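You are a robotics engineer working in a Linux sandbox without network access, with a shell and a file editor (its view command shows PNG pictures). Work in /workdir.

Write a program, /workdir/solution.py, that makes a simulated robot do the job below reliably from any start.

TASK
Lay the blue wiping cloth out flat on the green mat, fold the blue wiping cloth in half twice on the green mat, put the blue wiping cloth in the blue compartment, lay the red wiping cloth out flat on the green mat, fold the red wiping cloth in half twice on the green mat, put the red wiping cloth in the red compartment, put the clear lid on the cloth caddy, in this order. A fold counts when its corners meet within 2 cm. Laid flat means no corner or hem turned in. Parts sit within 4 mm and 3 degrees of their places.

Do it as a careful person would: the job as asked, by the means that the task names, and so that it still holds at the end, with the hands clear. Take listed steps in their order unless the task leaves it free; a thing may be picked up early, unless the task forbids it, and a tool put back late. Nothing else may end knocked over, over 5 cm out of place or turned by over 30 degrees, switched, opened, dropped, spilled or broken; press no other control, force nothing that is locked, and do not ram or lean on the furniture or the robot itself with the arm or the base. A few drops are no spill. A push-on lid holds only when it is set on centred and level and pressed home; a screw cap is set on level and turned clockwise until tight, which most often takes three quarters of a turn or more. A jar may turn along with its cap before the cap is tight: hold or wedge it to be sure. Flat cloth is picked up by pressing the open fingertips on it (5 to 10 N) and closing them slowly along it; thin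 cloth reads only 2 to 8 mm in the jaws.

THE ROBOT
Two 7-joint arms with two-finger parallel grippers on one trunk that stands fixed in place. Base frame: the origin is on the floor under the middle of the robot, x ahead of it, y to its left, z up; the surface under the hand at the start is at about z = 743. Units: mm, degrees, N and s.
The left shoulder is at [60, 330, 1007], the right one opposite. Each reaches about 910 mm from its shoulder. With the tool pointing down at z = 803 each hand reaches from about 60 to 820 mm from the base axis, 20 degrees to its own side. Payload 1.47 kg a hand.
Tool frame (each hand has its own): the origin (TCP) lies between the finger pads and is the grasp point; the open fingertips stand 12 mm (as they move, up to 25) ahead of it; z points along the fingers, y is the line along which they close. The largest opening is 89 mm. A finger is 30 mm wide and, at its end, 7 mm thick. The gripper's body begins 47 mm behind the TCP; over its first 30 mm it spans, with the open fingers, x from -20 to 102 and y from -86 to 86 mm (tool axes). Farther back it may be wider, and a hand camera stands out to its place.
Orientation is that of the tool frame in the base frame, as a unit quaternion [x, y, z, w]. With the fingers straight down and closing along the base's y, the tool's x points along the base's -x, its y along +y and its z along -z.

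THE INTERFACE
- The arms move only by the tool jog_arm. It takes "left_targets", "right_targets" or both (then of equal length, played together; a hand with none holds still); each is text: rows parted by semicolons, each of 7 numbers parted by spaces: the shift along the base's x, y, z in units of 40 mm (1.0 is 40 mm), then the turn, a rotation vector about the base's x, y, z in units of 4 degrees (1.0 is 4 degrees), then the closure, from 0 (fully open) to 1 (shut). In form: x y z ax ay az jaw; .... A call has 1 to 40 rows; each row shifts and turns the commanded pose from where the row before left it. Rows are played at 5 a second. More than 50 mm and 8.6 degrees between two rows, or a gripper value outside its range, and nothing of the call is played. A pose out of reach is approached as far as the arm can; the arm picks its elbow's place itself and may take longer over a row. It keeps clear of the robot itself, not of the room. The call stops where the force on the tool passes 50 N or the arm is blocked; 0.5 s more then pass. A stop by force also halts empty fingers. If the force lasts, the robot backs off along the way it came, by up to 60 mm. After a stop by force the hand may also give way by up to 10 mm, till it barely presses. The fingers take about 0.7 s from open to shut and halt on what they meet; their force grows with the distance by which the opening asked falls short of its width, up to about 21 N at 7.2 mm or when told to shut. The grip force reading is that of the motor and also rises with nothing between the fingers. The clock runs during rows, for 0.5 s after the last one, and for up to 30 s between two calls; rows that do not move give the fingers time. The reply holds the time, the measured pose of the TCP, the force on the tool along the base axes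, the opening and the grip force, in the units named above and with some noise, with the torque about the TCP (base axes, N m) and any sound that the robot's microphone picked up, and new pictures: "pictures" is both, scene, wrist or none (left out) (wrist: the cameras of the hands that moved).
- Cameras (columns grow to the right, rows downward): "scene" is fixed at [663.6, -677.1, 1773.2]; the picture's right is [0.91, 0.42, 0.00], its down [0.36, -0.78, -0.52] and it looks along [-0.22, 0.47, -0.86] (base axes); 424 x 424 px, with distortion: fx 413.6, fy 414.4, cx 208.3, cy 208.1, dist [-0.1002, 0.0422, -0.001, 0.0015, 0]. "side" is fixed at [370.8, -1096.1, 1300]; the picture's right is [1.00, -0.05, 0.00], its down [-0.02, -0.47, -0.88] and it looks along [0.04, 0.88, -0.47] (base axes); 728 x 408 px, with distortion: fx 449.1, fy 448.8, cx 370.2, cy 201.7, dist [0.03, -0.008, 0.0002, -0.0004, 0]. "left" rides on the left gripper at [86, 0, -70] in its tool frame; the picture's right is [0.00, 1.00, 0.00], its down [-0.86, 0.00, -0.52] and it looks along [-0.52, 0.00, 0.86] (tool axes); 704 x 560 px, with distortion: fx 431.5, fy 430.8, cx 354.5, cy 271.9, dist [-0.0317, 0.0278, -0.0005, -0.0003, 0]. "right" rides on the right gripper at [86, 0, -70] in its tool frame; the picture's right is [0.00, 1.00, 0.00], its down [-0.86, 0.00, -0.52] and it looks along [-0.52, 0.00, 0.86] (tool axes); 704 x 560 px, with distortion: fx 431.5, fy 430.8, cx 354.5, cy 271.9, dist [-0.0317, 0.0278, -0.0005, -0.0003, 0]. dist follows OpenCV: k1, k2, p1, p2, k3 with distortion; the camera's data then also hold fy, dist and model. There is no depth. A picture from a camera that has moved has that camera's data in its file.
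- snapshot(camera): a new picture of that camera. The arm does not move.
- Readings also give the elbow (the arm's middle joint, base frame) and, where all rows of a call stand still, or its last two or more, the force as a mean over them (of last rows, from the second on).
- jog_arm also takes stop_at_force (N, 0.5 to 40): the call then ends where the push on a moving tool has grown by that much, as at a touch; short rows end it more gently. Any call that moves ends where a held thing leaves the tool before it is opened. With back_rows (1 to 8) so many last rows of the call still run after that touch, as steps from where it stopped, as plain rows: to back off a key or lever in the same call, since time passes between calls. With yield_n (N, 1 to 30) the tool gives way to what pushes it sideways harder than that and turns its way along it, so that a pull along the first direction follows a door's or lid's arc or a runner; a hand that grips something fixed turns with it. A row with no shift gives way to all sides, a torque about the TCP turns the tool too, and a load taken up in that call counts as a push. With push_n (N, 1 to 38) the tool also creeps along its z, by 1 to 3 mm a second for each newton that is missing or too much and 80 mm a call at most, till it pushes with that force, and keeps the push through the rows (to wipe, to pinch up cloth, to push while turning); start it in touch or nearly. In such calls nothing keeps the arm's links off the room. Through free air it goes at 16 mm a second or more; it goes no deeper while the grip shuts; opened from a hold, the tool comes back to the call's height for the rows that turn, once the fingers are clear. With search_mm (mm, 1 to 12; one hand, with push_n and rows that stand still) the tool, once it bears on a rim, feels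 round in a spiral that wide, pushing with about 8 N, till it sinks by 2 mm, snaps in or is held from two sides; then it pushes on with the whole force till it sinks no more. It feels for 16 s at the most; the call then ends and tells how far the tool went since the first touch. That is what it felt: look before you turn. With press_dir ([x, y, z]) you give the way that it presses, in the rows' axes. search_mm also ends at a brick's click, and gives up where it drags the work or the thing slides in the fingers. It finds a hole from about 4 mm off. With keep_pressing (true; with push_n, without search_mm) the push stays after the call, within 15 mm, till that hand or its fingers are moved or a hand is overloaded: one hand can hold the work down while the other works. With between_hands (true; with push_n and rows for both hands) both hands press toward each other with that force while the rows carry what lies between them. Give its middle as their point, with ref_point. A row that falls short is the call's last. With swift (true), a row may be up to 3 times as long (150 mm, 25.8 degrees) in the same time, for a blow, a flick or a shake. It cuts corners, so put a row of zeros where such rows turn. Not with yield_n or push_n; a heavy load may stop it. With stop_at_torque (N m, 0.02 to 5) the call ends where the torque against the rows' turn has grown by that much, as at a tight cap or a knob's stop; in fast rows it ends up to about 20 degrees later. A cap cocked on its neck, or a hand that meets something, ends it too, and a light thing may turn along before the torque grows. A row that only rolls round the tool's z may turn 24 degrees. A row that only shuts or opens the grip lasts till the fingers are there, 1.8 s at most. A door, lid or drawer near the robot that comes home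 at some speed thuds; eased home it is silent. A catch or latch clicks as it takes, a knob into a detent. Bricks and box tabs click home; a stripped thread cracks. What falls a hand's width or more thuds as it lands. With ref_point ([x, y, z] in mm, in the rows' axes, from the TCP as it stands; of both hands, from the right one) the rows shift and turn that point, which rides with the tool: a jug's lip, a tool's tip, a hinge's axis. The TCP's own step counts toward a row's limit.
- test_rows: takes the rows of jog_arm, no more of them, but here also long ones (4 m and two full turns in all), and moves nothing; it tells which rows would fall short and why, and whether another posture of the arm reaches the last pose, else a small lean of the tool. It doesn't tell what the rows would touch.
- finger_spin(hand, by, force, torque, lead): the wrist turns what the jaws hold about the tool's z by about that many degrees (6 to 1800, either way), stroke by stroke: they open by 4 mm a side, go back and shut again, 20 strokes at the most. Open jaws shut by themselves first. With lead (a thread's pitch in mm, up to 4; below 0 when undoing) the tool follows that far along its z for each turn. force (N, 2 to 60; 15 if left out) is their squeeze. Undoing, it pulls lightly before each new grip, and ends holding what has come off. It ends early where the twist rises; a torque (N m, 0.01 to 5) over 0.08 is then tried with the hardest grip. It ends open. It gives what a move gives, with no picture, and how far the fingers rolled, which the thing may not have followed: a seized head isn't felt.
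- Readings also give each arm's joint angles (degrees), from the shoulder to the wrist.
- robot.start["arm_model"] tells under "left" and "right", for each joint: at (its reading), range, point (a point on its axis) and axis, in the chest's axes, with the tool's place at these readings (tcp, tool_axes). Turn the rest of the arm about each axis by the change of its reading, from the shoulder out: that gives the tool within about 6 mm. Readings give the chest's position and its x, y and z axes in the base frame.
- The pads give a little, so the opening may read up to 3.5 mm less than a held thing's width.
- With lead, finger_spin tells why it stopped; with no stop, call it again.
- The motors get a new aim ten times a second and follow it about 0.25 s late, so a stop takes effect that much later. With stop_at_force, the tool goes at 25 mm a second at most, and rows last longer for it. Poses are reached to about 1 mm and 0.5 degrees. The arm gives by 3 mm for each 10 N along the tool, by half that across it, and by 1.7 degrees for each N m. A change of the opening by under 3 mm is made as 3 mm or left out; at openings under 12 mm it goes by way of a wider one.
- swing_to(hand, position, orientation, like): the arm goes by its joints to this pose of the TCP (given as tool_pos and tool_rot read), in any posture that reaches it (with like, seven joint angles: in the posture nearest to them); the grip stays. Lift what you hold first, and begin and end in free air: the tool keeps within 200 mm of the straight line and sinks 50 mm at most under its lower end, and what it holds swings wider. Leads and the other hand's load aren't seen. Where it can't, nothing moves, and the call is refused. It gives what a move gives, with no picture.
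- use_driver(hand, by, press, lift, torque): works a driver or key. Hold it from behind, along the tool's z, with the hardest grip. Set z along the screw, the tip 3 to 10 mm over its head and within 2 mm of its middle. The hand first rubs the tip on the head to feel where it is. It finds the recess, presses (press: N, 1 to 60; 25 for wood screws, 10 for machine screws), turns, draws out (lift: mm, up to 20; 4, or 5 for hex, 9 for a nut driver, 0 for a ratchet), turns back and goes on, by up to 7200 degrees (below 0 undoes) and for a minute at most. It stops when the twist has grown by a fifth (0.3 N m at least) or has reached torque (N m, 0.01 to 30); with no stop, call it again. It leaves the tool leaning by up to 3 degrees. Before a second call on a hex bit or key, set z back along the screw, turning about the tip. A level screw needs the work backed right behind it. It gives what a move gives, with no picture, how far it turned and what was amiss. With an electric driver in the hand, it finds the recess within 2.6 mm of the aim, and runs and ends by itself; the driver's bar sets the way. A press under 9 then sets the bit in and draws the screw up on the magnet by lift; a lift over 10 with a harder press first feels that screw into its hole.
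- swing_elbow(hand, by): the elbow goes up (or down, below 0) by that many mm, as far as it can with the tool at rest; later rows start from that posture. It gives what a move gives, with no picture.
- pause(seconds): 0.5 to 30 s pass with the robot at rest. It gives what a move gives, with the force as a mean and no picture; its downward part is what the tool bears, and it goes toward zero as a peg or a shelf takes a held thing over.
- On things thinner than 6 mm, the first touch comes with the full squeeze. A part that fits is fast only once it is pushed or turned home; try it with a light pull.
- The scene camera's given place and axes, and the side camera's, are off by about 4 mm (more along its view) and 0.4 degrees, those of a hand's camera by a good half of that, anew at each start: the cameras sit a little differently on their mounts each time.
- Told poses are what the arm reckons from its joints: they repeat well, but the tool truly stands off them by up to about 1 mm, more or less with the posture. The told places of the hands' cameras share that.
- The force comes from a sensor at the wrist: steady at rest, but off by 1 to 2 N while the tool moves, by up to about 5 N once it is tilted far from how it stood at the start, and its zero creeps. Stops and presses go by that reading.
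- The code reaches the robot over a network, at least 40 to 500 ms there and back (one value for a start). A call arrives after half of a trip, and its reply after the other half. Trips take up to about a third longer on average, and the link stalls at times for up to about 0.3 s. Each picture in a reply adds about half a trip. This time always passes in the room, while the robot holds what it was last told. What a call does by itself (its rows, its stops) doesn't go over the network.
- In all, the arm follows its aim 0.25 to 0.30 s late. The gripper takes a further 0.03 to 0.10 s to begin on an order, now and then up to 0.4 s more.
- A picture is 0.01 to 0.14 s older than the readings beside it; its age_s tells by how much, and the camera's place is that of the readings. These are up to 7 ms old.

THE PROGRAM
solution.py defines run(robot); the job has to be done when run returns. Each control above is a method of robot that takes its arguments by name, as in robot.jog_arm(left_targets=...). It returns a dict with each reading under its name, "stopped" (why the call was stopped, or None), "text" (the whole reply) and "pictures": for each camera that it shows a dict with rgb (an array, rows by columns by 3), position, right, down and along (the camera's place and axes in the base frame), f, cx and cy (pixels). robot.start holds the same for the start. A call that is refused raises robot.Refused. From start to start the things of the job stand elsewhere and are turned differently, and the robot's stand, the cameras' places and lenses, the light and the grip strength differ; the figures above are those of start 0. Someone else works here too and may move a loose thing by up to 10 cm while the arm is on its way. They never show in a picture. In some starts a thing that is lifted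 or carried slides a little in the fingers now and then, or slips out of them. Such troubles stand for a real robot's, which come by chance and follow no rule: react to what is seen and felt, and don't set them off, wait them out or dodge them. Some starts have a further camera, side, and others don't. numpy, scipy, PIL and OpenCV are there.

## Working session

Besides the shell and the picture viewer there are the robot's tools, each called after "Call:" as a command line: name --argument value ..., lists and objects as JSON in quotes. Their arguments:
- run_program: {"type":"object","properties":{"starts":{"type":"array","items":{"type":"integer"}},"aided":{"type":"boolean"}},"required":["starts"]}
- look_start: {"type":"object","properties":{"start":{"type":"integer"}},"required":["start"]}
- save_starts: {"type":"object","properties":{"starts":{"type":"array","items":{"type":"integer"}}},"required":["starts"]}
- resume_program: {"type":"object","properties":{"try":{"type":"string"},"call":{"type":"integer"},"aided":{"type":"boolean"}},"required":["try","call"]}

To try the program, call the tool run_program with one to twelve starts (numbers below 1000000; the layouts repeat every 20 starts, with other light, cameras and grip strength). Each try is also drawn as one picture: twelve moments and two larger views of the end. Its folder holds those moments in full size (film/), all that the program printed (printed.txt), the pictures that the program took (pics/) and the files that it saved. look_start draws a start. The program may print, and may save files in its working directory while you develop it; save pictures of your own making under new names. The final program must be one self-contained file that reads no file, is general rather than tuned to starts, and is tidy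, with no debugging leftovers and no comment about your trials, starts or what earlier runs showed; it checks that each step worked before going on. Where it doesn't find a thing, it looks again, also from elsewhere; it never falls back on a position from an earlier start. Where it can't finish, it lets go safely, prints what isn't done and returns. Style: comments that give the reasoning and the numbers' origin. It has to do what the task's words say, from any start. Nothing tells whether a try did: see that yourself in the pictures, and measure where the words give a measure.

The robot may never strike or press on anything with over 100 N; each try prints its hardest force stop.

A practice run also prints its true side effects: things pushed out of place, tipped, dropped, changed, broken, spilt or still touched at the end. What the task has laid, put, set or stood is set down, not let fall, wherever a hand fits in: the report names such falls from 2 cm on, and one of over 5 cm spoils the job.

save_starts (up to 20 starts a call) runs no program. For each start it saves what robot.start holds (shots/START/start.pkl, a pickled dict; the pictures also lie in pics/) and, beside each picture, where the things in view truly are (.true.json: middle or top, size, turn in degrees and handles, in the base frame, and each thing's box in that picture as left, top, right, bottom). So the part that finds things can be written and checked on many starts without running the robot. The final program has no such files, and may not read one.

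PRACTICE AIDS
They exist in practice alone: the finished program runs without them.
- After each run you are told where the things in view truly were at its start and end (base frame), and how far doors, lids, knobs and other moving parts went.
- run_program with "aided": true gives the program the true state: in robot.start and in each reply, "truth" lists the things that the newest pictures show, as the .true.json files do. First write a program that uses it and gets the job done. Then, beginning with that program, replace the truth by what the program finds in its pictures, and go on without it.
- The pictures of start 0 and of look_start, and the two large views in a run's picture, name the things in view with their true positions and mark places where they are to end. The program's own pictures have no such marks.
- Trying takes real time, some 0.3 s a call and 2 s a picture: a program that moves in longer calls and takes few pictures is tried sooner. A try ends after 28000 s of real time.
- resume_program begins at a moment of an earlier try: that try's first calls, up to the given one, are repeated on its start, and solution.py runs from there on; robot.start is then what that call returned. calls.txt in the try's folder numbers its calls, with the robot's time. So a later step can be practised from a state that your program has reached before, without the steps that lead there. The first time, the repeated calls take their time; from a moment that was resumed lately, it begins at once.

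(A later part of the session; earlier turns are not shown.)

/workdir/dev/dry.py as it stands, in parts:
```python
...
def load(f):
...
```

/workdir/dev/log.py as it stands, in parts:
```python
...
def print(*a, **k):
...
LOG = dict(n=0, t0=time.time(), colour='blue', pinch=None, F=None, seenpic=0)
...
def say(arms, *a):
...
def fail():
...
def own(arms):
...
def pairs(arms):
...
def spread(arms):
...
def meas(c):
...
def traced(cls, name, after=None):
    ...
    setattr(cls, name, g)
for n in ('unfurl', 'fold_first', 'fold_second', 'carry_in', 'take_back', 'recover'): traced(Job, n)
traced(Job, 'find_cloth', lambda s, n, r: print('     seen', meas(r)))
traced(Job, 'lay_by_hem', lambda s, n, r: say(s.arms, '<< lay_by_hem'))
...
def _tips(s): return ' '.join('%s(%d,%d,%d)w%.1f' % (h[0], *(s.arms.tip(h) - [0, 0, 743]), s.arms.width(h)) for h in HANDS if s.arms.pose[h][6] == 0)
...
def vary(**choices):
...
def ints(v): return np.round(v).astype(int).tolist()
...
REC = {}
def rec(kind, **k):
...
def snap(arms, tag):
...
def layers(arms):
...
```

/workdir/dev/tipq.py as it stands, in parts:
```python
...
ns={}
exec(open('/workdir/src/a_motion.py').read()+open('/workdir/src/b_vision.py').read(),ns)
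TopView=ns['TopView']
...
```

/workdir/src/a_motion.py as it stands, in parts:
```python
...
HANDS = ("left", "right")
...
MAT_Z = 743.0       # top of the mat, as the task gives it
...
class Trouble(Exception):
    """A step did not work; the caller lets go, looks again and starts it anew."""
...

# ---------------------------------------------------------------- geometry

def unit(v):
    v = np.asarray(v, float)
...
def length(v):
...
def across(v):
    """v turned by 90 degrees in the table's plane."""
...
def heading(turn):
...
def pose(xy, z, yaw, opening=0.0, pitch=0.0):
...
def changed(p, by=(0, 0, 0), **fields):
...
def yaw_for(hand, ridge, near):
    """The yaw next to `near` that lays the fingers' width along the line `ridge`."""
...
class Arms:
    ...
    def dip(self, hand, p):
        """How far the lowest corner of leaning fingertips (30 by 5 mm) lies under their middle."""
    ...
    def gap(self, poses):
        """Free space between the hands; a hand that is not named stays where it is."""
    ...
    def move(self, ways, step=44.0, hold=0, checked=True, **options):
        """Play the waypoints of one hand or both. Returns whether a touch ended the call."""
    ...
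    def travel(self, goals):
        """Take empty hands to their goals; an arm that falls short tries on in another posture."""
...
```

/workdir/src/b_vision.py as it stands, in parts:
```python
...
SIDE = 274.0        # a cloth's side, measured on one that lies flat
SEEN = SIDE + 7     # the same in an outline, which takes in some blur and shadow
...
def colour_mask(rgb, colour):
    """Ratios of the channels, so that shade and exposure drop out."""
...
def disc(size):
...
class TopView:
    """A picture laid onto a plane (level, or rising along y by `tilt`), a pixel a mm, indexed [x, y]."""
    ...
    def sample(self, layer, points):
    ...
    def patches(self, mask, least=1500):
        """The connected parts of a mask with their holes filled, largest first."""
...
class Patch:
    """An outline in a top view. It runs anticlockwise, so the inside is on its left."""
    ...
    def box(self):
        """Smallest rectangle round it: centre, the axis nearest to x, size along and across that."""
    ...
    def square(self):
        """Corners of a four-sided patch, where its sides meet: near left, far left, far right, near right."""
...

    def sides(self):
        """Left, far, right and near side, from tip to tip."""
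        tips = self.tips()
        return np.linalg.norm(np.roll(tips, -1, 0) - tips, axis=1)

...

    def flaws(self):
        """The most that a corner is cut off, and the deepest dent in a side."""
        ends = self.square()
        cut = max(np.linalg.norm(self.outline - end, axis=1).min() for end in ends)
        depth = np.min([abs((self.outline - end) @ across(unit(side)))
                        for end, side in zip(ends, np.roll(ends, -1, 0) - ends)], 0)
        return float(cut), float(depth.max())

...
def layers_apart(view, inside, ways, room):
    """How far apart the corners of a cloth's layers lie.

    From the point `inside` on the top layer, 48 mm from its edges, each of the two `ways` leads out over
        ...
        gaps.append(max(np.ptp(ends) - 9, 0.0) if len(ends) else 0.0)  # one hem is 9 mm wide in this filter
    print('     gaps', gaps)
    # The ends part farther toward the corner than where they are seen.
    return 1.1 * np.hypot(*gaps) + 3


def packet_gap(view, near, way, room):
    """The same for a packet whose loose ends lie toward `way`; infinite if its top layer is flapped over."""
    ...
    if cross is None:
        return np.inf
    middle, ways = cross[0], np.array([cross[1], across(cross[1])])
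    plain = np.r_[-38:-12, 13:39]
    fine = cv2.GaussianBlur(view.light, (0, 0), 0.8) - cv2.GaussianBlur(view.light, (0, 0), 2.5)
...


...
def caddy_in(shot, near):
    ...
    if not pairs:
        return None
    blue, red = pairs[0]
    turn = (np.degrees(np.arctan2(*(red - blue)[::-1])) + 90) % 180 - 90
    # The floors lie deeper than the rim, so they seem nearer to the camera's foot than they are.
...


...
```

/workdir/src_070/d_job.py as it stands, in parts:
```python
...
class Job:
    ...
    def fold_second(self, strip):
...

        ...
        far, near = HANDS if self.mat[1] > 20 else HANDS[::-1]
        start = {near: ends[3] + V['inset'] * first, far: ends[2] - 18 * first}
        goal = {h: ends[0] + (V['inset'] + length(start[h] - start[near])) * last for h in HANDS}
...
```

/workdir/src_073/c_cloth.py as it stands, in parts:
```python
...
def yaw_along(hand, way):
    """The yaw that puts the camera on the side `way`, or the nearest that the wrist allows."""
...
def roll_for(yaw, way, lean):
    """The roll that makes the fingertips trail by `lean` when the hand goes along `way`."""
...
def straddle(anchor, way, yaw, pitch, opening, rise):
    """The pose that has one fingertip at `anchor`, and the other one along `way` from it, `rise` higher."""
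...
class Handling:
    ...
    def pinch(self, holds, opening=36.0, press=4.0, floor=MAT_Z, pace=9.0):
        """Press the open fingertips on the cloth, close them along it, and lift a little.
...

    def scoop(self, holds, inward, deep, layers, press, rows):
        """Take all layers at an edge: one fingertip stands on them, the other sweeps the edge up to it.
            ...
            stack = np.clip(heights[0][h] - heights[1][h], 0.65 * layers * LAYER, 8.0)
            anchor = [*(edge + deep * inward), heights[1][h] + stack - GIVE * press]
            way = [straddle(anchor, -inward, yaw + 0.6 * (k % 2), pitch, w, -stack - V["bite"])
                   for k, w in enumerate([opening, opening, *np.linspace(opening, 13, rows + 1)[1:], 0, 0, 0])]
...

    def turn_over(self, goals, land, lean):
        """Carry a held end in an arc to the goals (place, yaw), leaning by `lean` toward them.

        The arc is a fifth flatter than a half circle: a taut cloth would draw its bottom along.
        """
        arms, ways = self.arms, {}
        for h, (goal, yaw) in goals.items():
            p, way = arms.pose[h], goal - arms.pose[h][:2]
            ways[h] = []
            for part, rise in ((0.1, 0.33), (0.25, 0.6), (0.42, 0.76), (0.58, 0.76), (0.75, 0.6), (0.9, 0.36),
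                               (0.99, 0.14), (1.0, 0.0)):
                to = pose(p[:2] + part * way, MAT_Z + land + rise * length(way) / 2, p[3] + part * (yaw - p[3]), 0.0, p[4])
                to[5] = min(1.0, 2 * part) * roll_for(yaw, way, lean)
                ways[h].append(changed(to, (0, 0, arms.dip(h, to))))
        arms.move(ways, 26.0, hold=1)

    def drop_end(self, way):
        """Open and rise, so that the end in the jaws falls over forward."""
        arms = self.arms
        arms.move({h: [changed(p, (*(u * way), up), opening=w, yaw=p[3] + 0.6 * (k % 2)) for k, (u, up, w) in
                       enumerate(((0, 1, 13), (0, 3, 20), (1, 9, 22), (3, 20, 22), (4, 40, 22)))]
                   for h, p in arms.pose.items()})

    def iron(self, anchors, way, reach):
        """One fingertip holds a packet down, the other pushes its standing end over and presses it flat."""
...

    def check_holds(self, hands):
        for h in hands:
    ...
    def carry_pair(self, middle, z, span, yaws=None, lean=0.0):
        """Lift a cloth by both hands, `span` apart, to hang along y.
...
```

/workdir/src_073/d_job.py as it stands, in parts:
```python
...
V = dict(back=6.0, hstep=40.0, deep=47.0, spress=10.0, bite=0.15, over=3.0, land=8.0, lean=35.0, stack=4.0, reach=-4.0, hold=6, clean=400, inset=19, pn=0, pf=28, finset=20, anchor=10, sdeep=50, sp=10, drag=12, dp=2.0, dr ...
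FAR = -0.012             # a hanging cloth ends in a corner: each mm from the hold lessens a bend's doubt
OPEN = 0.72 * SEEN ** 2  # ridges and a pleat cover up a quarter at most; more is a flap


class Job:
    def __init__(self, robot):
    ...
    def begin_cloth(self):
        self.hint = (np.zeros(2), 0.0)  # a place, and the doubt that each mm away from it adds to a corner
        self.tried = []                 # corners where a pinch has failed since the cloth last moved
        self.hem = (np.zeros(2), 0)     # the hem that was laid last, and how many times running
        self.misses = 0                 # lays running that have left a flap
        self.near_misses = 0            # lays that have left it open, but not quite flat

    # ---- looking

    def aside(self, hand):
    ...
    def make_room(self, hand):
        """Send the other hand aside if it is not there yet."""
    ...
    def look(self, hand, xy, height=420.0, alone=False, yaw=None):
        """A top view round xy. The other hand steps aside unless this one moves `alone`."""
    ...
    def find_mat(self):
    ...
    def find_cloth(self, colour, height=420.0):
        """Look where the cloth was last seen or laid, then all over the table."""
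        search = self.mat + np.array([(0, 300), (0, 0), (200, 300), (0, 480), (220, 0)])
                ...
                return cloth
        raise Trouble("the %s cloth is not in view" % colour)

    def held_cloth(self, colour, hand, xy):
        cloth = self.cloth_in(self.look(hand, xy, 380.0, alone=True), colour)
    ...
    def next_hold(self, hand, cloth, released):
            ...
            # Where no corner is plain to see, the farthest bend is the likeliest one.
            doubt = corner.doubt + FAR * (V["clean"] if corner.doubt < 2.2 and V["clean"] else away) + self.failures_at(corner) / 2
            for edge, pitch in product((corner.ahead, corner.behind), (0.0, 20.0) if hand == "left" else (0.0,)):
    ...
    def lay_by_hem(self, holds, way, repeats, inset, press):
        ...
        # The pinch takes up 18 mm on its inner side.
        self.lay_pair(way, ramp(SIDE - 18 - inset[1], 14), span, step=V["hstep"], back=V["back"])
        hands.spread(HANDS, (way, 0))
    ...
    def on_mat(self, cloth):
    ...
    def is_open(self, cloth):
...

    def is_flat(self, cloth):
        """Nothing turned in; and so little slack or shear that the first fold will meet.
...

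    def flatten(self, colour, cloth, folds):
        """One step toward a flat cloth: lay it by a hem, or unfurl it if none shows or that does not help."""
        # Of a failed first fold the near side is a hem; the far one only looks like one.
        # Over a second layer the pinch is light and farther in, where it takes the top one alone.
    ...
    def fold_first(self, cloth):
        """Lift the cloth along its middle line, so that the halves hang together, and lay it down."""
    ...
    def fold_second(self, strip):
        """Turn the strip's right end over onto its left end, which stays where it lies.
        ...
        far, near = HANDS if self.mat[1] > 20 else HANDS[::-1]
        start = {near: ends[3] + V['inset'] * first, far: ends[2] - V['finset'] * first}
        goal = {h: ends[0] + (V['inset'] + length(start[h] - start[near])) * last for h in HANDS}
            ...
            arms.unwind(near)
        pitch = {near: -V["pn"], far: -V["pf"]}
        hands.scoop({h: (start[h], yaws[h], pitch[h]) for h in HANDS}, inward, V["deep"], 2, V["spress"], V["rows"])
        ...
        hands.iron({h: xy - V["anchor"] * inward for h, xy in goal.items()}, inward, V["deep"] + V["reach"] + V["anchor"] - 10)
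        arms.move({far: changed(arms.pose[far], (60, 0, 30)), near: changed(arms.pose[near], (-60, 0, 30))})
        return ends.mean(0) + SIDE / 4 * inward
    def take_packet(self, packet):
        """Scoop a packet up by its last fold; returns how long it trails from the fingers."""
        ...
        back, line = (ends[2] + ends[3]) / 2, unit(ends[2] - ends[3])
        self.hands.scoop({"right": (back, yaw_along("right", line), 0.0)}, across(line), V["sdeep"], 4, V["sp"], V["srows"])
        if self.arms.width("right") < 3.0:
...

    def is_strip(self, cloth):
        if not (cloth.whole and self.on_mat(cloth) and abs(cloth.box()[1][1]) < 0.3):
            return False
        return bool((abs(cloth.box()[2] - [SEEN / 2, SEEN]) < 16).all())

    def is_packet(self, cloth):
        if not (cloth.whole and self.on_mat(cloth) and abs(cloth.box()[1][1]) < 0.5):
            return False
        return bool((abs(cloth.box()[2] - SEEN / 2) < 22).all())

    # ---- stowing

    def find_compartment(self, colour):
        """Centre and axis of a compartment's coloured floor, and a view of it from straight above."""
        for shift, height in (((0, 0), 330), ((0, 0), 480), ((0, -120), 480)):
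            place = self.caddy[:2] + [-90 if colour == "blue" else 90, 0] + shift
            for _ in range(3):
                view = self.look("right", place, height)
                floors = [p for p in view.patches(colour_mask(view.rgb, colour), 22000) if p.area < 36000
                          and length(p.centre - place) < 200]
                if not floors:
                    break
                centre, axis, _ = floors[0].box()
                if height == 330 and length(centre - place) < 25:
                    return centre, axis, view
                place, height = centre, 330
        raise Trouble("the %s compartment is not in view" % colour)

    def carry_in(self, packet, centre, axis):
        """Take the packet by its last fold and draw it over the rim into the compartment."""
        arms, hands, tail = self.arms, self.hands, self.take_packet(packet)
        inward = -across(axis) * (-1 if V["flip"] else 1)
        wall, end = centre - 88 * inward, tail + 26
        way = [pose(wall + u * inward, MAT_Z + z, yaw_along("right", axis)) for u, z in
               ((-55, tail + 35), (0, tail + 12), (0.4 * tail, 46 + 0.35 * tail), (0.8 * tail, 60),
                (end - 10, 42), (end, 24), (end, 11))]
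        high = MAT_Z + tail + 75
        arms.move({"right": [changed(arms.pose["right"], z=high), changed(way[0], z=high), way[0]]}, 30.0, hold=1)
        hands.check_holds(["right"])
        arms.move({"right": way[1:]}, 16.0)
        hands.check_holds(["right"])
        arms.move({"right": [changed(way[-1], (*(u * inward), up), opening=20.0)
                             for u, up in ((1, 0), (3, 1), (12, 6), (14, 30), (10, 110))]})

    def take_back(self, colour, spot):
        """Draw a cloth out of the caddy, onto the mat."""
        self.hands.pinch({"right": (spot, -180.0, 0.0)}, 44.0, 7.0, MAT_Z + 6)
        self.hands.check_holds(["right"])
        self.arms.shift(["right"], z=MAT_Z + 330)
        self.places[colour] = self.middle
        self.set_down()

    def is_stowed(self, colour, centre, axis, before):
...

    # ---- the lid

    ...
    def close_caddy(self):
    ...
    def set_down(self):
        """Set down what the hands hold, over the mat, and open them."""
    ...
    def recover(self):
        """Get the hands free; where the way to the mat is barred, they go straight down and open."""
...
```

View /workdir/t.png

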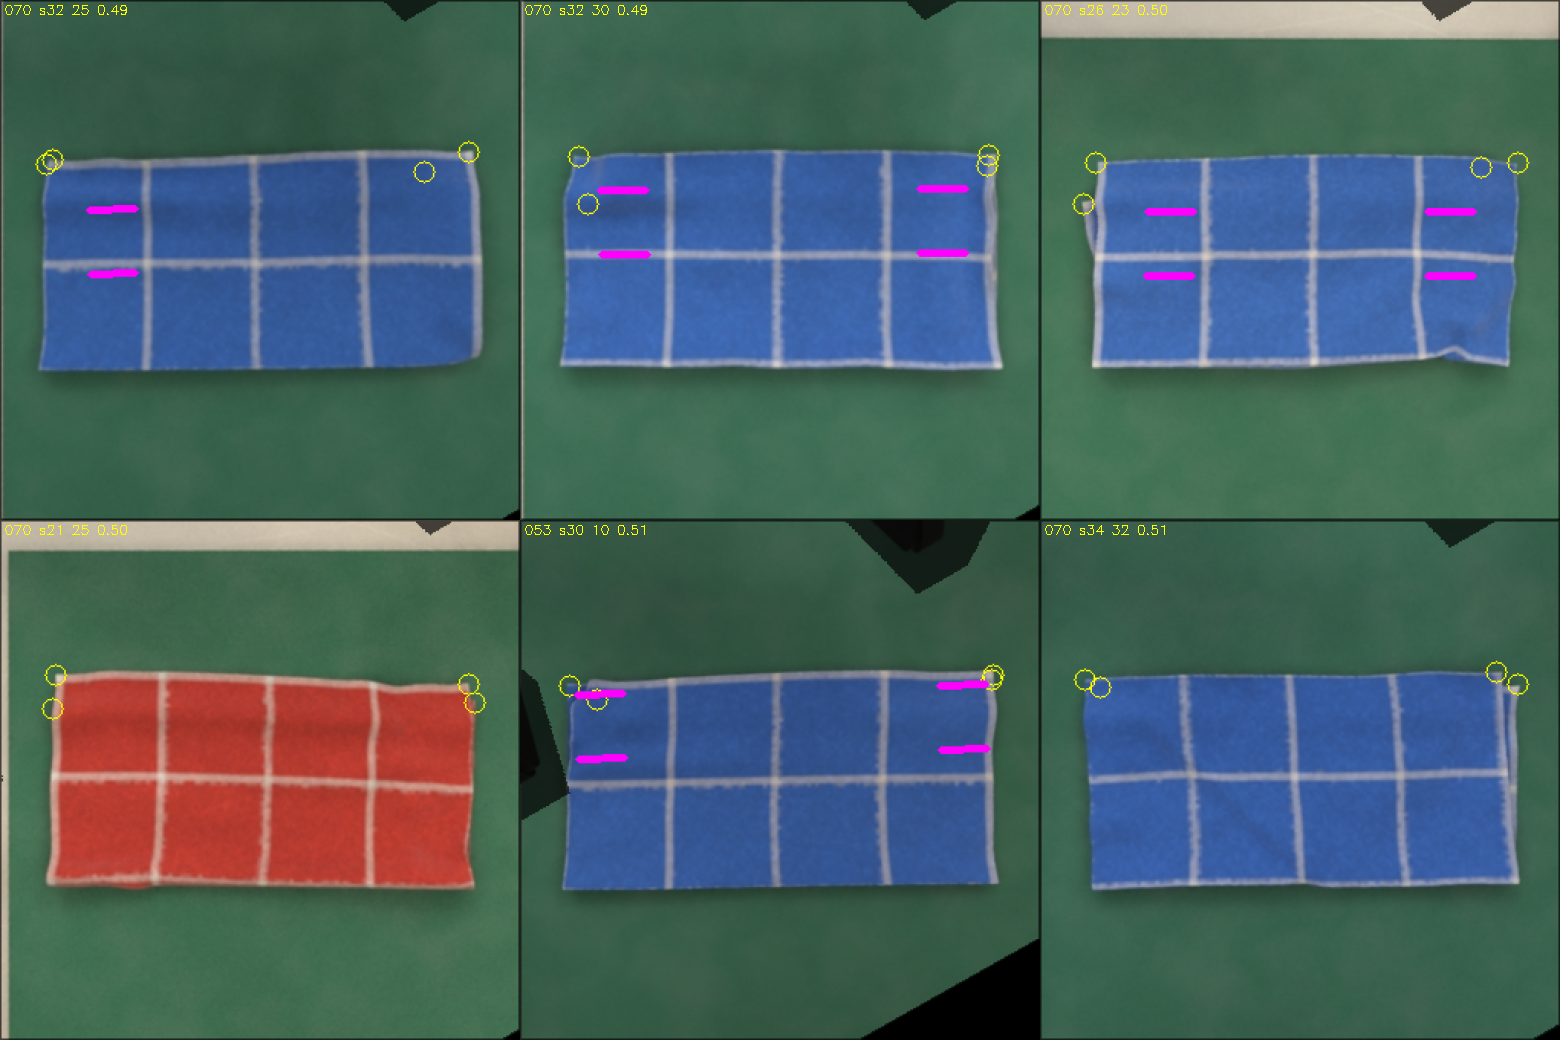

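```bash
cd /workdir; python3 - <<'E'
import re
def sub(s,a,b,n=1):
    assert a in s,a
    return s.replace(a,b,n)
p='src/b_vision.py'; s=open(p).read()
s=sub(s,"    print('     gaps', gaps)\n","")
a=s.index("    plain = np.r_[-38"); b=s.index("        return np.inf\n    return layers_apart")
s=s[:a]+'''    plain = np.stack(np.meshgrid(*[np.r_[-38:-12, 13:39]] * 2), -1)
    fine = cv2.GaussianBlur(view.light, (0, 0), 0.8) - cv2.GaussianBlur(view.light, (0, 0), 2.5)
    # Between its stripes a smooth layer has next to no sharp pixels; a flap's edge makes over 100.
    if (abs(view.sample(fine, middle + plain @ ways)) > 0.05).sum() > 100:
'''+s[b:]
s=sub(s,"    return 1.1 * np.hypot(*gaps) + 3","    return float(1.1 * np.hypot(*gaps) + 3)")
open(p,'w').write(s)

p='src/c_cloth.py'; s=open(p).read()
a=s.index("        arms, ways = self.arms, {}\n        for h, (goal, yaw) in goals.items():"); b=s.index("    def drop_end")
s=s[:a]+'''        arms, ways = self.arms, {}
        for h, (goal, yaw) in goals.items():
            p, way = arms.pose[h], goal - arms.pose[h][:2]
            ways[h] = []
            for part, rise in ((0.1, 0.33), (0.25, 0.6), (0.42, 0.76), (0.6, 0.76), (0.78, 0.64), (0.92, 0.48),
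                               (1.0, 0.3), (1.0, 0.12), (1.0, 0.0)):
                to = pose(p[:2] + part * way, MAT_Z + 8 + rise * length(way) / 2, p[3] + part * (yaw - p[3]), 0.0, p[4])
                to[5] = min(1.0, 2 * part) * roll_for(yaw, way, 35.0)
                ways[h].append(changed(to, (0, 0, arms.dip(h, to))))
        try:
            arms.move(ways, 26.0, hold=1)
        except FellShort:
            # Leaning takes a wrist near its limit, which upright fingers spare it.
            fail()
            arms.move({h: [changed(p, roll=0.0) for p in way[-3:]] for h, way in ways.items()}, 26.0, hold=1)

'''+s[b:]
s=sub(s,"def turn_over(self, goals, land, lean):","def turn_over(self, goals):")
s=sub(s,"leaning by `lean` toward them.","leaning toward them.")
s=sub(s,"a taut cloth would draw its bottom along.\n","a taut cloth would draw its bottom along.\n        So would a tight fold that has to roll on, and therefore the last 30 mm go straight down.\n")
a=s.index("    def iron("); b=s.index("    def check_holds")
s=s[:a]+'''    def iron(self, anchors, way, reach, layers):
        """One fingertip holds the cloth down, the other pushes its standing end over and presses it flat."""
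        # Height over the cloth, opening, and how much higher the moving fingertip is.
        steps = [(40, 0, 3), (40, 0, 3), (8, 0, 3), (-1, 0, 3), *((-1, w, 3) for w in np.linspace(13, reach, 6)),
                 *[(-2, reach, -0.5)] * 4, (8, reach + 4, 0), (45, reach + 4, 0)]
        ways = {}
        for h, xy in anchors.items():
            yaw, pitch = self.arms.pose[h][3:5]
            ways[h] = [straddle([*xy, MAT_Z + layers + up], way, yaw + 0.6 * (k % 2), pitch, w, rise)
                       for k, (up, w, rise) in enumerate(steps)]
        self.arms.move(ways, 22.0)

'''+s[b:]
s=sub(s,'-stack - V["bite"]','-stack - 0.15')
s=sub(s,"def scoop(self, holds, inward, deep, layers, press, rows):","def scoop(self, holds, inward, deep, layers, rows):")
s=sub(s,"GIVE * press]\n            way = [straddle","GIVE * 10]\n            way = [straddle")
open(p,'w').write(s)

p='src/d_job.py'; s=open(p).read()
s=re.sub(r"V = dict\(.*\n","V = dict(over=14.0, anchor=24, rows=5, sdeep=62, srows=9, inset=22)\n",s,1)
s=sub(s,"more is a flap\n","more is a flap\nMEET = 20.0              # the task's measure for a fold's corners\nPATIENCE = 1500.0        # seconds after which no new step on a cloth is begun\n")
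s=sub(s,'(V["clean"] if corner.doubt < 2.2 and V["clean"] else away)','(400 if corner.doubt < 2.2 else away)')
s=sub(s,'step=V["hstep"], back=V["back"]','step=40.0, back=6.0')
s=sub(s,"        self.near_misses = 0            # lays that have left it open, but not quite flat\n",
"""        self.near_misses = 0            # lays that have left it open, but not quite flat
        self.smoothed = []              # corners that have been ironed since the last lay
        self.refolds = 0                # packets that have been opened again
""")
s=sub(s,'''        """Look where the cloth was last seen or laid, then all over the table."""''','''        """Look where the cloth was last seen or laid, then all over the table; None if it is not there."""''')
s=sub(s,'''        raise Trouble("the %s cloth is not in view" % colour)

    def held_cloth''','''        return None

    def held_cloth''')
s=sub(s,'''        self.tried = []
        self.hands.carry_pair(np.array([start''','''        self.tried, self.smoothed = [], []
        self.hands.carry_pair(np.array([start''')
s=sub(s,'''    def flatten(self, colour, cloth, folds):
        """One step toward a flat cloth: lay it by a hem, or unfurl it if none shows or that does not help."""
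''','''    def smooth_corner(self, cloth):
        """Iron outward a corner that a crease holds up, which no lay would do. Returns whether there was one."""
        for end in cloth.square():
            cut, out = np.linalg.norm(cloth.outline - end, axis=1).min(), unit(end - cloth.centre)
            hand = "left" if end[1] > self.mat[1] else "right"
            # Turned in all the way, its tip is twice the cut from its place; the fingers stand 14 mm behind that.
            reach = max(2 * cut + 14, 44.0)
            if 9 < cut < 32 and all(length(end - done) > 60 for done in self.smoothed):
                self.smoothed.append(end)
                yaw = yaw_for(hand, across(out), self.arms.pose[hand][3])
                self.make_room(hand)
                self.arms.travel({hand: pose(end - reach * out, MAT_Z + 45, yaw)})
                self.hands.iron({hand: end - reach * out}, out, reach - 14, 1)
                return True
        return False

    def flatten(self, colour, cloth, folds):
        """One step toward a flat cloth: lay it by a hem, or unfurl it if none shows or that does not help."""
        if self.is_open(cloth) and self.is_square(cloth) and self.smooth_corner(cloth):
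            return
''')
a=s.index("    def is_flat("); b=s.index("    def smooth_corner")
s=s[:a]+'''    def is_square(self, cloth):
        """So little slack or shear that the first fold will meet.

        Creases that no lay takes out shorten a side for good, so each lay that leaves it
        as it was makes the check a little milder.
        """
        tips, mild = cloth.tips(), self.near_misses
        # A corner that is cut off says nothing about its sides, so there their crossing counts.
        cut = np.array([np.linalg.norm(cloth.outline - end, axis=1).min() for end in cloth.square()])
        tips[cut > 11] = cloth.square()[cut > 11]
        sides = np.linalg.norm(np.roll(tips, -1, 0) - tips, axis=1)
        # The diagonals differ by 1.41 times the shear from one side to the other.
        shear = (length(tips[0] - tips[2]) - length(tips[1] - tips[3])) / np.sqrt(2)
        return sides.max() > SIDE - 11 - mild and np.ptp(sides) < 11 + 2 * mild and abs(shear) < 10 + 2 * mild

    def is_flat(self, cloth):
        """Open and square, with no corner or hem turned in; blur and a wavy hem make up 7 mm of either measure."""
        if not self.is_open(cloth):
            return False
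        cut, dent = cloth.flaws()
        mild = self.near_misses + 2 * bool(self.smoothed)
        return self.is_square(cloth) and cut < min(9.5 + mild, 15) and dent < min(14 + mild, 20)

'''+s[b:]
s=sub(s,"start = {near: ends[3] + V['inset'] * first, far: ends[2] - V['finset'] * first}","start = {near: ends[3] + V['inset'] * first, far: ends[2] - 18 * first}")
a=s.index('        pitch = {near: -V["pn"]'); b=s.index("        arms.move({far: changed")
s=s[:a]+'''        hands.scoop({h: (start[h], yaws[h], -17.0) for h in HANDS}, inward, 47.0, 2, V["rows"])
        hands.check_holds(HANDS)
        # The outer layer loses 15 mm to the fold and the kink, so the inner one is laid half of that beyond the end.
        goal = {h: xy - (47 - V["over"]) * inward for h, xy in goal.items()}
        hands.turn_over({near: (goal[near], yaw_along(near, -last)), far: (goal[far], yaw_along(far, last))})
        hands.check_holds(HANDS)
        hands.drop_end(inward)
        hands.iron({h: xy - V["anchor"] * inward for h, xy in goal.items()}, inward, 33 + V["anchor"], 4)
'''+s[b:]
s=sub(s,'V["sdeep"], 4, V["sp"], V["srows"])','V["sdeep"], 4, V["srows"])')
a=s.index("    def is_strip("); b=s.index("    # ---- stowing")
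s=s[:a]+'''    def is_strip(self, cloth):
        if not (cloth.whole and self.on_mat(cloth) and abs(cloth.box()[1][1]) < 0.3
                and (abs(cloth.box()[2] - [SEEN / 2, SEEN]) < 16).all()):
            return False
        ends = cloth.square()
        for corner, others in ((0, [1, 3]), (3, [2, 0])):
            ways = np.array([unit(ends[corner] - other) for other in ends[others]])
            if layers_apart(cloth.view, ends[corner] - 48 * ways.sum(0), ways, cv2.dilate(cloth.mask, disc(5))) > MEET - 3:
                return False
        return True

    def corners_meet(self, gap):
        """The measure errs by 4 mm, and each refolding adds creases: a packet gets more benefit of the doubt each time."""
        print('     gap %.0f' % gap)
        return gap < MEET + 2 + 4 * self.refolds

    def is_packet(self, cloth):
        centre, axis, size = cloth.box()
        return (cloth.whole and self.on_mat(cloth) and abs(axis[1]) < 0.5 and (abs(size - SEEN / 2) < 22).all()
                and self.corners_meet(packet_gap(cloth.view, centre, across(axis), cv2.dilate(cloth.mask, disc(5)))))

'''+s[b:]
a=s.index("    def find_compartment("); b=s.index("    # ---- the lid")
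s=s[:a]+'''    def find_compartment(self, colour):
        """A compartment's coloured floor, with any cloth on it, seen from straight above."""
        side = np.array([-90.0 if colour == "blue" else 90.0, 0.0])
        for shift, height in (((0, 0), 330), ((0, 0), 480), ((0, -120), 480)):
            place = self.caddy[:2] + side + shift
            for _ in range(3):
                view = self.look("right", place, height)
                floors = [p for p in view.patches(colour_mask(view.rgb, colour), 22000)
                          if p.area < 60000 and length(p.centre - place) < 200]
                if not floors:
                    break
                centre = floors[0].box()[0]
                if height == 330 and length(centre - place) < 25:
                    self.caddy = centre - side
                    return floors[0]
                place, height = centre, 330
        raise Trouble("the %s compartment is not in view" % colour)

    def carry_in(self, packet, floor):
        """Take the packet by its last fold and draw it over the rim into the compartment."""
        arms, hands, tail = self.arms, self.hands, self.take_packet(packet)
        centre, axis, _ = floor.box()
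        inward = -across(axis)
        wall, end = centre - 88 * inward, tail + 26
        way = [pose(wall + u * inward, MAT_Z + z, yaw_along("right", axis)) for u, z in
               ((-55, tail + 35), (0, tail + 12), (0.4 * tail, 46 + 0.35 * tail), (0.8 * tail, 60),
                (end - 10, 42), (end, 24), (end, 11))]
        arms.move({"right": [changed(arms.pose["right"], z=way[0][2]), way[0]]}, 30.0, hold=1)
        hands.check_holds(["right"])
        arms.move({"right": way[1:]}, 16.0)
        arms.move({"right": [changed(way[-1], (*(u * inward), up), opening=20.0)
                             for u, up in ((1, 0), (3, 1), (12, 6), (14, 30), (10, 110))]})

    def is_stowed(self, floor):
        """The packet lies on the compartment's floor, and its corners still meet."""
        centre, axis, size = floor.box()
        print('     floor', size.round())
        # The floor is 170 mm wide; cloth that leans halfway up a wall adds 12 mm to that.
        return size.max() < 182 and self.corners_meet(
            packet_gap(floor.view, centre - 8 * across(axis), across(axis), cv2.erode(floor.mask, disc(11))))

    def take_back(self, colour, floor):
        """Draw a cloth out of its compartment, onto the mat. Its stripes tell it from the floor."""
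        marks = np.argwhere((floor.view.stripes > 0.13) & (cv2.erode(floor.mask, disc(19)) > 0)) + floor.view.origin
        if len(marks) < 150:
            raise Lost("the %s cloth is nowhere to be seen" % colour)
        centre, axis, _ = floor.box()
        # Within 25 mm of the middle the open fingers are clear of the walls.
        spot = centre + np.clip(np.median(marks, 0) - centre, -25, 25)
        self.hands.pinch({"right": (spot, yaw_along("right", axis), 0.0)}, 44.0, 8.0, MAT_Z + 3)
        self.hands.check_holds(["right"])
        self.arms.shift(["right"], z=MAT_Z + 330)
        self.places[colour] = self.middle
        self.set_down()

    def put_away(self, colour):
        """Each round looks at the cloth and takes the one step that its state calls for."""
        done = 0  # 1 and 2: so many folds; 3: carried to the caddy
        self.begin_cloth()
        while self.arms.reading["time_s"] < PATIENCE or done == 3:
            last, done = done, 0
            try:
                cloth = None if last == 3 else self.find_cloth(colour, 330.0 if last == 2 else 410.0)
                if cloth is None:
                    floor = self.find_compartment(colour)
                    if last >= 2 and self.is_stowed(floor):
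                        return
                    self.refolds += 1
                    self.take_back(colour, floor)
                elif last == 2 and self.is_packet(cloth):
                    done = 2  # a scoop that fails leaves the packet as it is
                    self.carry_in(cloth, self.find_compartment(colour))
                    done = 3
                elif last == 1 and self.is_strip(cloth):
                    self.places[colour], done = self.fold_second(cloth), 2
                elif self.is_flat(cloth):
                    self.places[colour], done = self.fold_first(cloth), 1
                else:
                    self.refolds += last == 2
                    self.flatten(colour, cloth, last)
            except Lost:
                raise
            except Trouble:
                fail()
                self.recover()
        raise Trouble("the %s cloth is not folded and put away" % colour)

'''+s[b:]
open(p,'w').write(s)
p='src/a_motion.py'; s=open(p).read()
s=sub(s,'''

# ---------------------------------------------------------------- geometry''','''

class Lost(Trouble):
    """A thing is not to be found, wherever the cameras look."""


# ---------------------------------------------------------------- geometry''')
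open(p,'w').write(s)
E
cat dev/dry.py; cat dev/mk.sh; grep -n "skew\|\.sides()" src/* dev/log.py
```

```text
import sys, glob, pickle, traceback, os
sys.path.insert(0, '/workdir/dev'); from mock import Mock
exec(''.join(open(f).read() for f in sorted(glob.glob('/workdir/src/*.py'))))
if os.environ.get('DEV'):
    os.makedirs('/tmp/dry', exist_ok=True); sys.argv[2:] = [os.path.abspath(f) for f in sys.argv[2:]]
    _src = ''.join(open(f).read() for f in os.environ['DEV'].split()); os.chdir('/tmp/dry'); _print = print; exec(_src); _dprint = print
import builtins
def load(f):
    shot, t, tips, col, T = pickle.load(open(f, 'rb'))
    rob = Mock(); rob.r['truth'] = rob.start['truth'] = T; job = Job(rob); rob.shot = shot
    if os.environ.get('DEV'): LOG['arms'] = job.arms; LOG['colour'] = col
    s = f.split('_start')[1].split('/')[0]
    import json
    job.mat = np.array(next(x for x in json.load(open('/workdir/shots/%d/pics/000_scene.true.json' % (int(s) % 20)))['things'] if x['name'] == 'green mat')['top'][:2])
    job.mat_size = np.array([380., 350]); job.middle = job.mat + [-12.0, np.clip(-0.1 * job.mat[1], -8, 8)]
    job.look('right', job.mat)
    return job, job.cloth_in(TopView(shot, job.mat), col), t
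if __name__ == '__main__':
  for f in sys.argv[2:]:
    job, cloth, t = load(f)
    try:
        t0 = job.arms.reading['time_s']
        exec(sys.argv[1]); builtins.print(f[-24:], 'ok %.0fs' % (job.arms.reading['time_s'] - t0))
    except Exception: builtins.print(f[-24:], ''.join(traceback.format_exc().splitlines(True)[-4:]))
#!/bin/bash
cd /workdir; cat src/*.py "$@" > solution.py; python3 -m py_compile solution.py
src/b_vision.py:155:    def skew(self):
dev/log.py:71:    s, (cut, dent) = c.sides(), c.flaws()
dev/log.py:72:    return 'sides %s cut %.0f dent %.0f skew %.0f area %.3f at %s %+.0f' % (s.round().astype(int).tolist(), cut, dent, c.skew(), c.area / SEEN ** 2, c.centre.round().astype(int).tolist(), np.degrees(np.arcsin(c.box()[1][1])))<stdin>:58: DeprecationWarning: 'count' is passed as positional argument
```

```bash
cd /workdir; python3 - <<'E'
def sub(s,a,b,n=1):
    assert a in s,a
    return s.replace(a,b,n)
p='src/b_vision.py'; s=open(p).read()
a=s.index("    def sides(self):"); b=s.index("    def flaws(self):")
old=s[a:b]; s=s[:a]+s[b:]; open(p,'w').write(s)
open('dev/log.py','a').write('''
def _sides(self):
    tips = self.tips(); return np.linalg.norm(np.roll(tips, -1, 0) - tips, axis=1)
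def _skew(self):
    tips = self.tips(); return (length(tips[0] - tips[2]) - length(tips[1] - tips[3])) / np.sqrt(2)
Patch.sides, Patch.skew = _sides, _skew
''')
s=open('dev/log.py').read()
s=sub(s,"print('     seen', meas(r))","print('     seen', r and meas(r))")
s=sub(s,"'take_back', 'recover'","'take_back', 'recover', 'close_caddy'")
open('dev/log.py','w').write(s)
p='src/d_job.py'; s=open(p).read()
s=sub(s,"        done = 0  # 1 and 2: so many folds; 3: carried to the caddy\n","        done, searches = 0, 0  # done: 1 or 2 folds, or 3 once it is carried to the caddy\n")
s=sub(s,"""            except Lost:
                raise
""","""            except Lost:
                searches += 1
                if searches == 3:
                    raise
""")
open(p,'w').write(s)
E
cat > dev/t11.py <<'E'
# batch harness: the real loop with its own gates (gross ones only), every step recorded
LOG['arms'] = None
_fc = Job.find_cloth
def find_cloth(self, *a, **k):
    c = _fc(self, *a, **k); LOG['seenpic'] = LOG['n']
    if LOG.get('pending') and c is not None:
        kind, d = LOG.pop('pending'); rec(kind, pic=LOG['n'], colour=LOG['colour'], **d)
        if kind == 'f2': print('R', kind, d['v'], '%.0f' % spread(self.arms), layers(self.arms) if own(self.arms) is not None else '')
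        if kind == 'f1': print('R', kind, d['v'], [ints(q) for q in pairs(self.arms)])
        if kind == 'unfurl': print('R', kind, d['v'], d['before']['open'], '->', d['after']['open'])
        if kind in ('hem', 'smooth'): print('R', kind, d['v'], 'way', d['way'], d['before']['open'], '->', d['after']['open'], 'cut %.0f' % c.flaws()[0], 'flat' if self.is_flat(c) else '')
    return c
Job.find_cloth = find_cloth
def stepped(name, kind, **choices):
    f = getattr(Job, name)
    def g(self, *a):
        v = vary(**choices); REC.clear(); snap(self.arms, 'before'); n = LOG['seenpic']
        r = f(self, *a); snap(self.arms, 'after')
        if r is not False: LOG['pending'] = kind, dict(V=dict(V), v=v + (' cut0 %.0f' % a[0].flaws()[0] if kind == 'smooth' else ''), pic0=n, way=a[1] if kind == 'hem' else 0, **REC)
        return r
    setattr(Job, name, g)
stepped('lay_by_hem', 'hem'); stepped('smooth_corner', 'smooth'); stepped('fold_first', 'f1'); stepped('unfurl', 'unfurl')
stepped('fold_second', 'f2', over=[10, 18], rows=[2, 5])
for n in ('scoop', 'turn_over', 'drop_end', 'iron'): traced(Handling, n, lambda s, n, r: say(s.arms, '   ' + n, _tips(s)))
_cm = Job.corners_meet
Job.corners_meet = lambda s, gap: _cm(s, gap) or gap < 42
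_tp = Job.take_packet
def take_packet(self, packet):
    REC.clear(); REC['v'] = vary(sdeep=[56, 62, 62]); snap(self.arms, 'before'); REC['pic0'] = LOG['seenpic']
    print('     take', REC['v'])
    try: return _tp(self, packet)
    finally: snap(self.arms, 'hang')
Job.take_packet = take_packet
_is = Job.is_stowed
def is_stowed(self, floor):
    snap(self.arms, 'after'); r = _is(self, floor)
    rec('stow', V=V, pic=LOG['n'], colour=LOG['colour'], **REC)
    print('R stow', REC.get('v'), r, '%.0f' % spread(self.arms), layers(self.arms) if own(self.arms) is not None else '')
    return r
Job.is_stowed = is_stowed
def run(robot):
    job = Job(robot); arms = LOG['arms'] = job.arms; random.seed(os.urandom(8)); print(os.getcwd())
    LOG['cap'] = 3300
    try:
        job.find_mat(); print('mat', job.mat.round(1), arms.camera_error)
        for c in ('blue', 'red'):
            LOG['colour'] = c; job.put_away(c)
        job.close_caddy(); print('DONE')
    except Late: print('LATE')
    except Exception: fail()
    print('real %.0f sim %.0f' % (time.time() - LOG['t0'], arms.reading['time_s']))
E
export DEV="dev/log.py dev/t11.py"; rm -f /tmp/dry/log.txt
python3 dev/dry.py "builtins.print(job.is_flat(cloth), job.is_square(cloth), cloth.flaws()); job.flatten('blue', cloth, 0); builtins.print(job.smoothed)" runs/070_start28/k_34.pkl runs/070_start35/k_30.pkl runs/026_start0/k_19.pkl
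python3 dev/dry.py "builtins.print(job.is_strip(cloth)); job.fold_second(cloth)" runs/028_start17/k_10.pkl runs/070_start23/k_24.pkl runs/070_start29/k_11.pkl runs/070_start37/k_11.pkl  runs/070_start36/k_19.pkl runs/070_start38/k_19.pkl
cat > /tmp/h.py <<'E'
import sys,pickle,glob,os,time
exec(''.join(open(f).read() for f in sorted(glob.glob('/workdir/src/*.py'))))
ins='070_start37/k_13 070_start37/k_14 070_start34/k_35 070_start36/k_35 070_start36/k_36 055_start10/k_21 071_start17/k_04 072_start17/k_04 073_start17/k_04 070_start21/k_14 070_start38/k_22 070_start23/k_27 070_start31/k_29 070_start36/k_22'.split()
class J: refolds=0; corners_meet=Job.corners_meet
for f in ins:
    shot,t,tips,col,tr=pickle.load(open('/workdir/runs/%s.pkl'%f,'rb'))
    c=shot['position'][:2]-0.09*330*heading(-150); v=TopView(shot,c)
    fl=[p for p in v.patches(colour_mask(v.rgb,col),22000) if p.area<60000 and length(p.centre-c)<200][0]
    print(f,Job.is_stowed(J(),fl),((fl.view.stripes > 0.13) & (cv2.erode(fl.mask, disc(19)) > 0)).sum())
E
python3 /tmp/h.py | tr -d '\n' | sed 's/     floor/\nfloor/g'; echo; tail -30 /tmp/dry/log.txt | cut -c1-150
```

```text
False True (16.83449090059508, 12.318960108411554)
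[array([574.09790085, -40.1004849 ])]
uns/070_start28/k_34.pkl ok 7s
False True (16.03206166391016, 11.385750252580937)
[array([619.02599483, 213.37307063])]
uns/070_start35/k_30.pkl ok 12s
False False (8.879542332740973, 7.653142766867399)
[]
runs/026_start0/k_19.pkl ok 19s
True
uns/028_start17/k_10.pkl ok 28s
True
uns/070_start23/k_24.pkl ok 24s
True
uns/070_start29/k_11.pkl   File "<string>", line 883, in turn_over
  File "<string>", line 94, in move
  File "<string>", line 224, in move
Trouble: the hands would touch each other

True
uns/070_start37/k_11.pkl ok 28s
True
uns/070_start36/k_19.pkl ok 28s
True
uns/070_start38/k_19.pkl   File "<string>", line 883, in turn_over
  File "<string>", line 94, in move
  File "<string>", line 224, in move
Trouble: the hands would touch each other


floor [170. 169.]     gap inf070_start37/k_13 False 1177
floor [169. 169.]     gap 27070_start37/k_14 False 3928
floor [169. 169.]     gap 31070_start34/k_35 False 4280
floor [168. 168.]     gap inf070_start36/k_35 False 913
floor [167. 167.]     gap 20070_start36/k_36 True 3490
floor [167. 168.]     gap 26055_start10/k_21 False 3969
floor [175. 167.]     gap 15071_start17/k_04 True 3491
floor [166. 173.]     gap 4072_start17/k_04 True 3149
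floor [166. 166.]     gap 21073_start17/k_04 True 4267
floor [181. 195.]070_start21/k_14 False 4765
floor [188. 182.]070_start38/k_22 False 3842
floor [185. 185.]070_start23/k_27 False 4708
floor [189. 196.]070_start31/k_29 False 3184
floor [174. 189.]070_start36/k_22 False 3260
 31s    iron  388,-51,6 385,-51,1 384,222,1 384,221,3 0.5
  4s pic 2 right 379,89,3 377,85,1 379,-187,1 374,-181,5 0.51
  4s >> fold_second 379,89,3 377,85,1 379,-187,1 374,-181,5 0.51
     scoop [array([ 2.1, -1.9]), array([ 2.1, -1.9])] [2.0, 2.0]
 16s    scoop l(395,-140,14)w2.0 r(497,-142,14)w2.0 379,89,3 377,85,1 379,-187,1 374,-181,5 0.51
 19s    turn_over l(398,56,14)w2.0 r(501,58,11)w2.0 379,89,3 377,85,1 379,-187,1 374,-181,5 0.51
 21s    drop_end  379,89,3 377,85,1 379,-187,1 374,-181,5 0.51
 27s    iron  379,89,3 377,85,1 379,-187,1 374,-181,5 0.51
  4s pic 3 right 379,129,2 385,-139,2 389,-143,1 388,127,1 0.5
  4s >> fold_second 379,129,2 385,-139,2 389,-143,1 388,127,1 0.5
     scoop [array([ 2.1, -1.9]), array([ 2.1, -1.9])] [2.0, 2.0]
 16s    scoop l(404,-96,14)w2.0 r(505,-98,14)w2.0 379,129,2 385,-139,2 389,-143,1 388,127,1 0.5
  4s pic 4 right 382,225,5 385,-48,3 386,-47,2 385,227,1 0.5
  4s >> fold_second 382,225,5 385,-48,3 386,-47,2 385,227,1 0.5
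     scoop [array([ 2.1, -1.9]), array([ 2.1, -1.9])] [2.0, 2.0]
 20s    scoop l(499,-5,14)w2.0 r(401,-1,14)w2.0 382,225,5 385,-48,3 386,-47,2 385,227,1 0.5
 24s    turn_over l(498,198,14)w2.0 r(400,200,15)w2.0 382,225,5 385,-48,3 386,-47,2 385,227,1 0.5
 26s    drop_end  382,225,5 385,-48,3 386,-47,2 385,227,1 0.5
 31s    iron  382,225,5 385,-48,3 386,-47,2 385,227,1 0.5
  4s pic 5 right 379,218,2 381,-47,4 393,-49,2 385,221,1 0.5
  4s >> fold_second 379,218,2 381,-47,4 393,-49,2 385,221,1 0.5
     scoop [array([ 2.1, -1.9]), array([ 2.1, -1.9])] [2.0, 2.0]
 21s    scoop l(499,-5,14)w2.0 r(402,-2,14)w2.0 379,218,2 381,-47,4 393,-49,2 385,221,1 0.5
 25s    turn_over l(498,188,14)w2.0 r(401,184,14)w2.0 379,218,2 381,-47,4 393,-49,2 385,221,1 0.5
 26s    drop_end  379,218,2 381,-47,4 393,-49,2 385,221,1 0.5
 32s    iron  379,218,2 381,-47,4 393,-49,2 385,221,1 0.5
  4s pic 6 right 377,126,3 385,-147,2 393,-146,1 380,129,1 0.51
  4s >> fold_second 377,126,3 385,-147,2 393,-146,1 380,129,1 0.51
     scoop [array([ 2.1, -1.9]), array([ 2.1, -1.9])] [2.0, 2.0]
 16s    scoop l(403,-99,14)w2.0 r(504,-97,14)w2.0 377,126,3 385,-147,2 393,-146,1 380,129,1 0.51
```

```bash
cd /workdir; python3 - <<'E'
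def sub(s,a,b,n=1):
    assert a in s,a
    return s.replace(a,b,n)
p='src/c_cloth.py'; s=open(p).read()
a=s.index("        arms, ways = self.arms, {}\n        for h, (goal, yaw) in goals.items():"); b=s.index("        try:\n            arms.move(ways, 26.0")
s=s[:a]+'''        arms, ways = self.arms, {}
        near = min(HANDS, key=lambda h: goals[h][0][0])
        # Where the far hand has to lean to reach its goal, the near one gives way.
        for give in range(0, 25, 3):
            for h, (goal, yaw) in goals.items():
                p, way = arms.pose[h], goal - arms.pose[h][:2]
                ways[h] = []
                for part, rise in ((0.1, 0.33), (0.25, 0.6), (0.42, 0.76), (0.6, 0.76), (0.78, 0.64), (0.92, 0.48),
                                   (1.0, 0.3), (1.0, 0.12), (1.0, 0.0)):
                    to = pose(p[:2] + part * way, MAT_Z + 8 + rise * length(way) / 2, p[3] + part * (yaw - p[3]), 0.0, p[4])
                    to[4:6] += min(1.0, 2 * part) * np.array([-give * (h == near), roll_for(yaw, way, 35.0)])
                    ways[h].append(changed(to, (0, 0, arms.dip(h, to))))
            if min(arms.gap({h: way[k] for h, way in ways.items()}) for k in range(2, 9)) > 9:
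                break
        print('     give', give)
'''+s[b:]
open(p,'w').write(s)
E
export DEV="dev/log.py dev/t11.py"; rm -f /tmp/dry/log.txt
python3 dev/dry.py "job.fold_second(cloth)" runs/028_start17/k_10.pkl runs/070_start23/k_24.pkl runs/070_start29/k_11.pkl runs/070_start37/k_11.pkl  runs/070_start36/k_19.pkl runs/070_start38/k_19.pkl runs/070_start31/k_26.pkl runs/070_start32/k_16.pkl runs/070_start34/k_32.pkl runs/070_start26/k_23.pkl runs/053_start30/k_10.pkl runs/053_start19/k_11.pkl runs/055_start3/k_12.pkl runs/053_start7/k_12.pkl runs/053_start25/k_10.pkl runs/055_start2/k_15.pkl; grep give /tmp/dry/log.txt | tr -d '\n'; cd runs;  python3 ../dev/showin.py 2 400 070_start37/k_13.pkl 070_start36/k_35.pkl
```

```text
uns/028_start17/k_10.pkl ok 28s
uns/070_start23/k_24.pkl ok 24s
uns/070_start29/k_11.pkl ok 25s
uns/070_start37/k_11.pkl ok 29s
uns/070_start36/k_19.pkl ok 28s
uns/070_start38/k_19.pkl ok 25s
uns/070_start31/k_26.pkl ok 28s
uns/070_start32/k_16.pkl ok 28s
uns/070_start34/k_32.pkl ok 25s
uns/070_start26/k_23.pkl ok 25s
uns/053_start30/k_10.pkl ok 28s
uns/053_start19/k_11.pkl ok 25s
runs/055_start3/k_12.pkl ok 24s
runs/053_start7/k_12.pkl ok 28s
uns/053_start25/k_10.pkl ok 24s
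runs/055_start2/k_15.pkl ok 28s
     give 0     give 0     give 3     give 0     give 0     give 3     give 0     give 0     give 3     give 3     give 0     give 3     give 3     give 0     give 3     give 0
```

View /workdir/t.png

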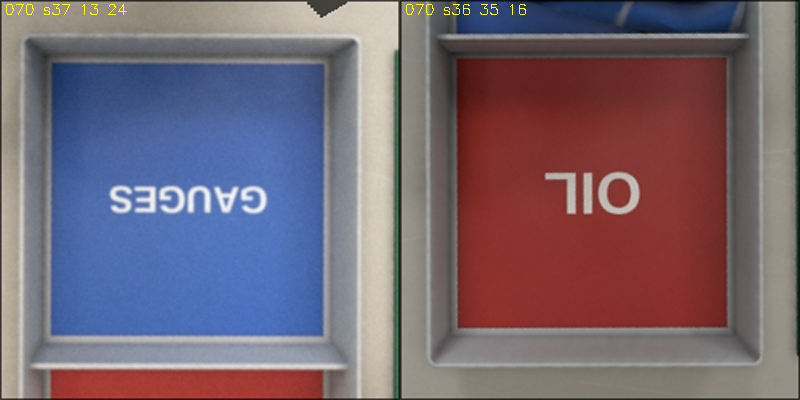

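```bash
cd /workdir; python3 - <<'E'
def sub(s,a,b,n=1):
    assert a in s,a
    return s.replace(a,b,n)
p='src/d_job.py'; s=open(p).read()
s=sub(s,'''        if len(marks) < 150:
            raise Lost("the %s cloth is nowhere to be seen" % colour)
        centre, axis, _ = floor.box()
''','''        centre, axis, _ = floor.box()
        # A word is printed across the floor's middle, in letters up to 28 mm tall.
        if (abs((marks - centre) @ axis) > 24).sum() < 150:
            raise Lost("the %s cloth is nowhere to be seen" % colour)
''')
open(p,'w').write(s)
E
export DEV="dev/log.py dev/t11.py"; rm -f /tmp/dry/log.txt
python3 dev/dry.py "
job.caddy=job.mat+[0,-300]; builtins.print(job.is_packet(cloth))
job.arms.width=lambda h:4.0
shot=pickle.load(open('/workdir/runs/070_start37/k_14.pkl','rb'))[0]; job.robot.shot=shot
fl=job.find_compartment('blue'); job.carry_in(cloth,fl); builtins.print(job.is_stowed(fl)); job.take_back('blue',fl)" runs/070_start37/k_12.pkl; tail -12 /tmp/dry/log.txt | cut -c1-150; dev/mk.sh dev/log.py dev/t11.py; cp -r src src_074
```

```text
True
True
uns/070_start37/k_12.pkl ok 46s
  8s pic 3 right 388,233,5 383,225,16 382,218,18 389,234,1 0.25
  9s pic 4 right 388,233,5 383,225,16 382,218,18 389,234,1 0.25
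 11s pic 5 right 388,233,5 383,225,16 382,218,18 389,234,1 0.25
 11s >> carry_in 388,233,5 383,225,16 382,218,18 389,234,1 0.25
     take sdeep=56
     scoop [array([ 2. , -3.1])] [4.0]
 26s    scoop r(449,149,10)w4.0 388,233,5 383,225,16 382,218,18 389,234,1 0.25
     floor [169. 169.]
     gap 26
R stow sdeep=56 True 24 [[4, 6, -9], [2, 6, -5], [-2, -2, 6], [-4, -10, 8]]
 35s >> take_back 388,233,5 383,225,16 382,218,18 389,234,1 0.25
     pinch r [390, -187] y-180 w4.0 F [(9.031513786145627, 0.9)]
```

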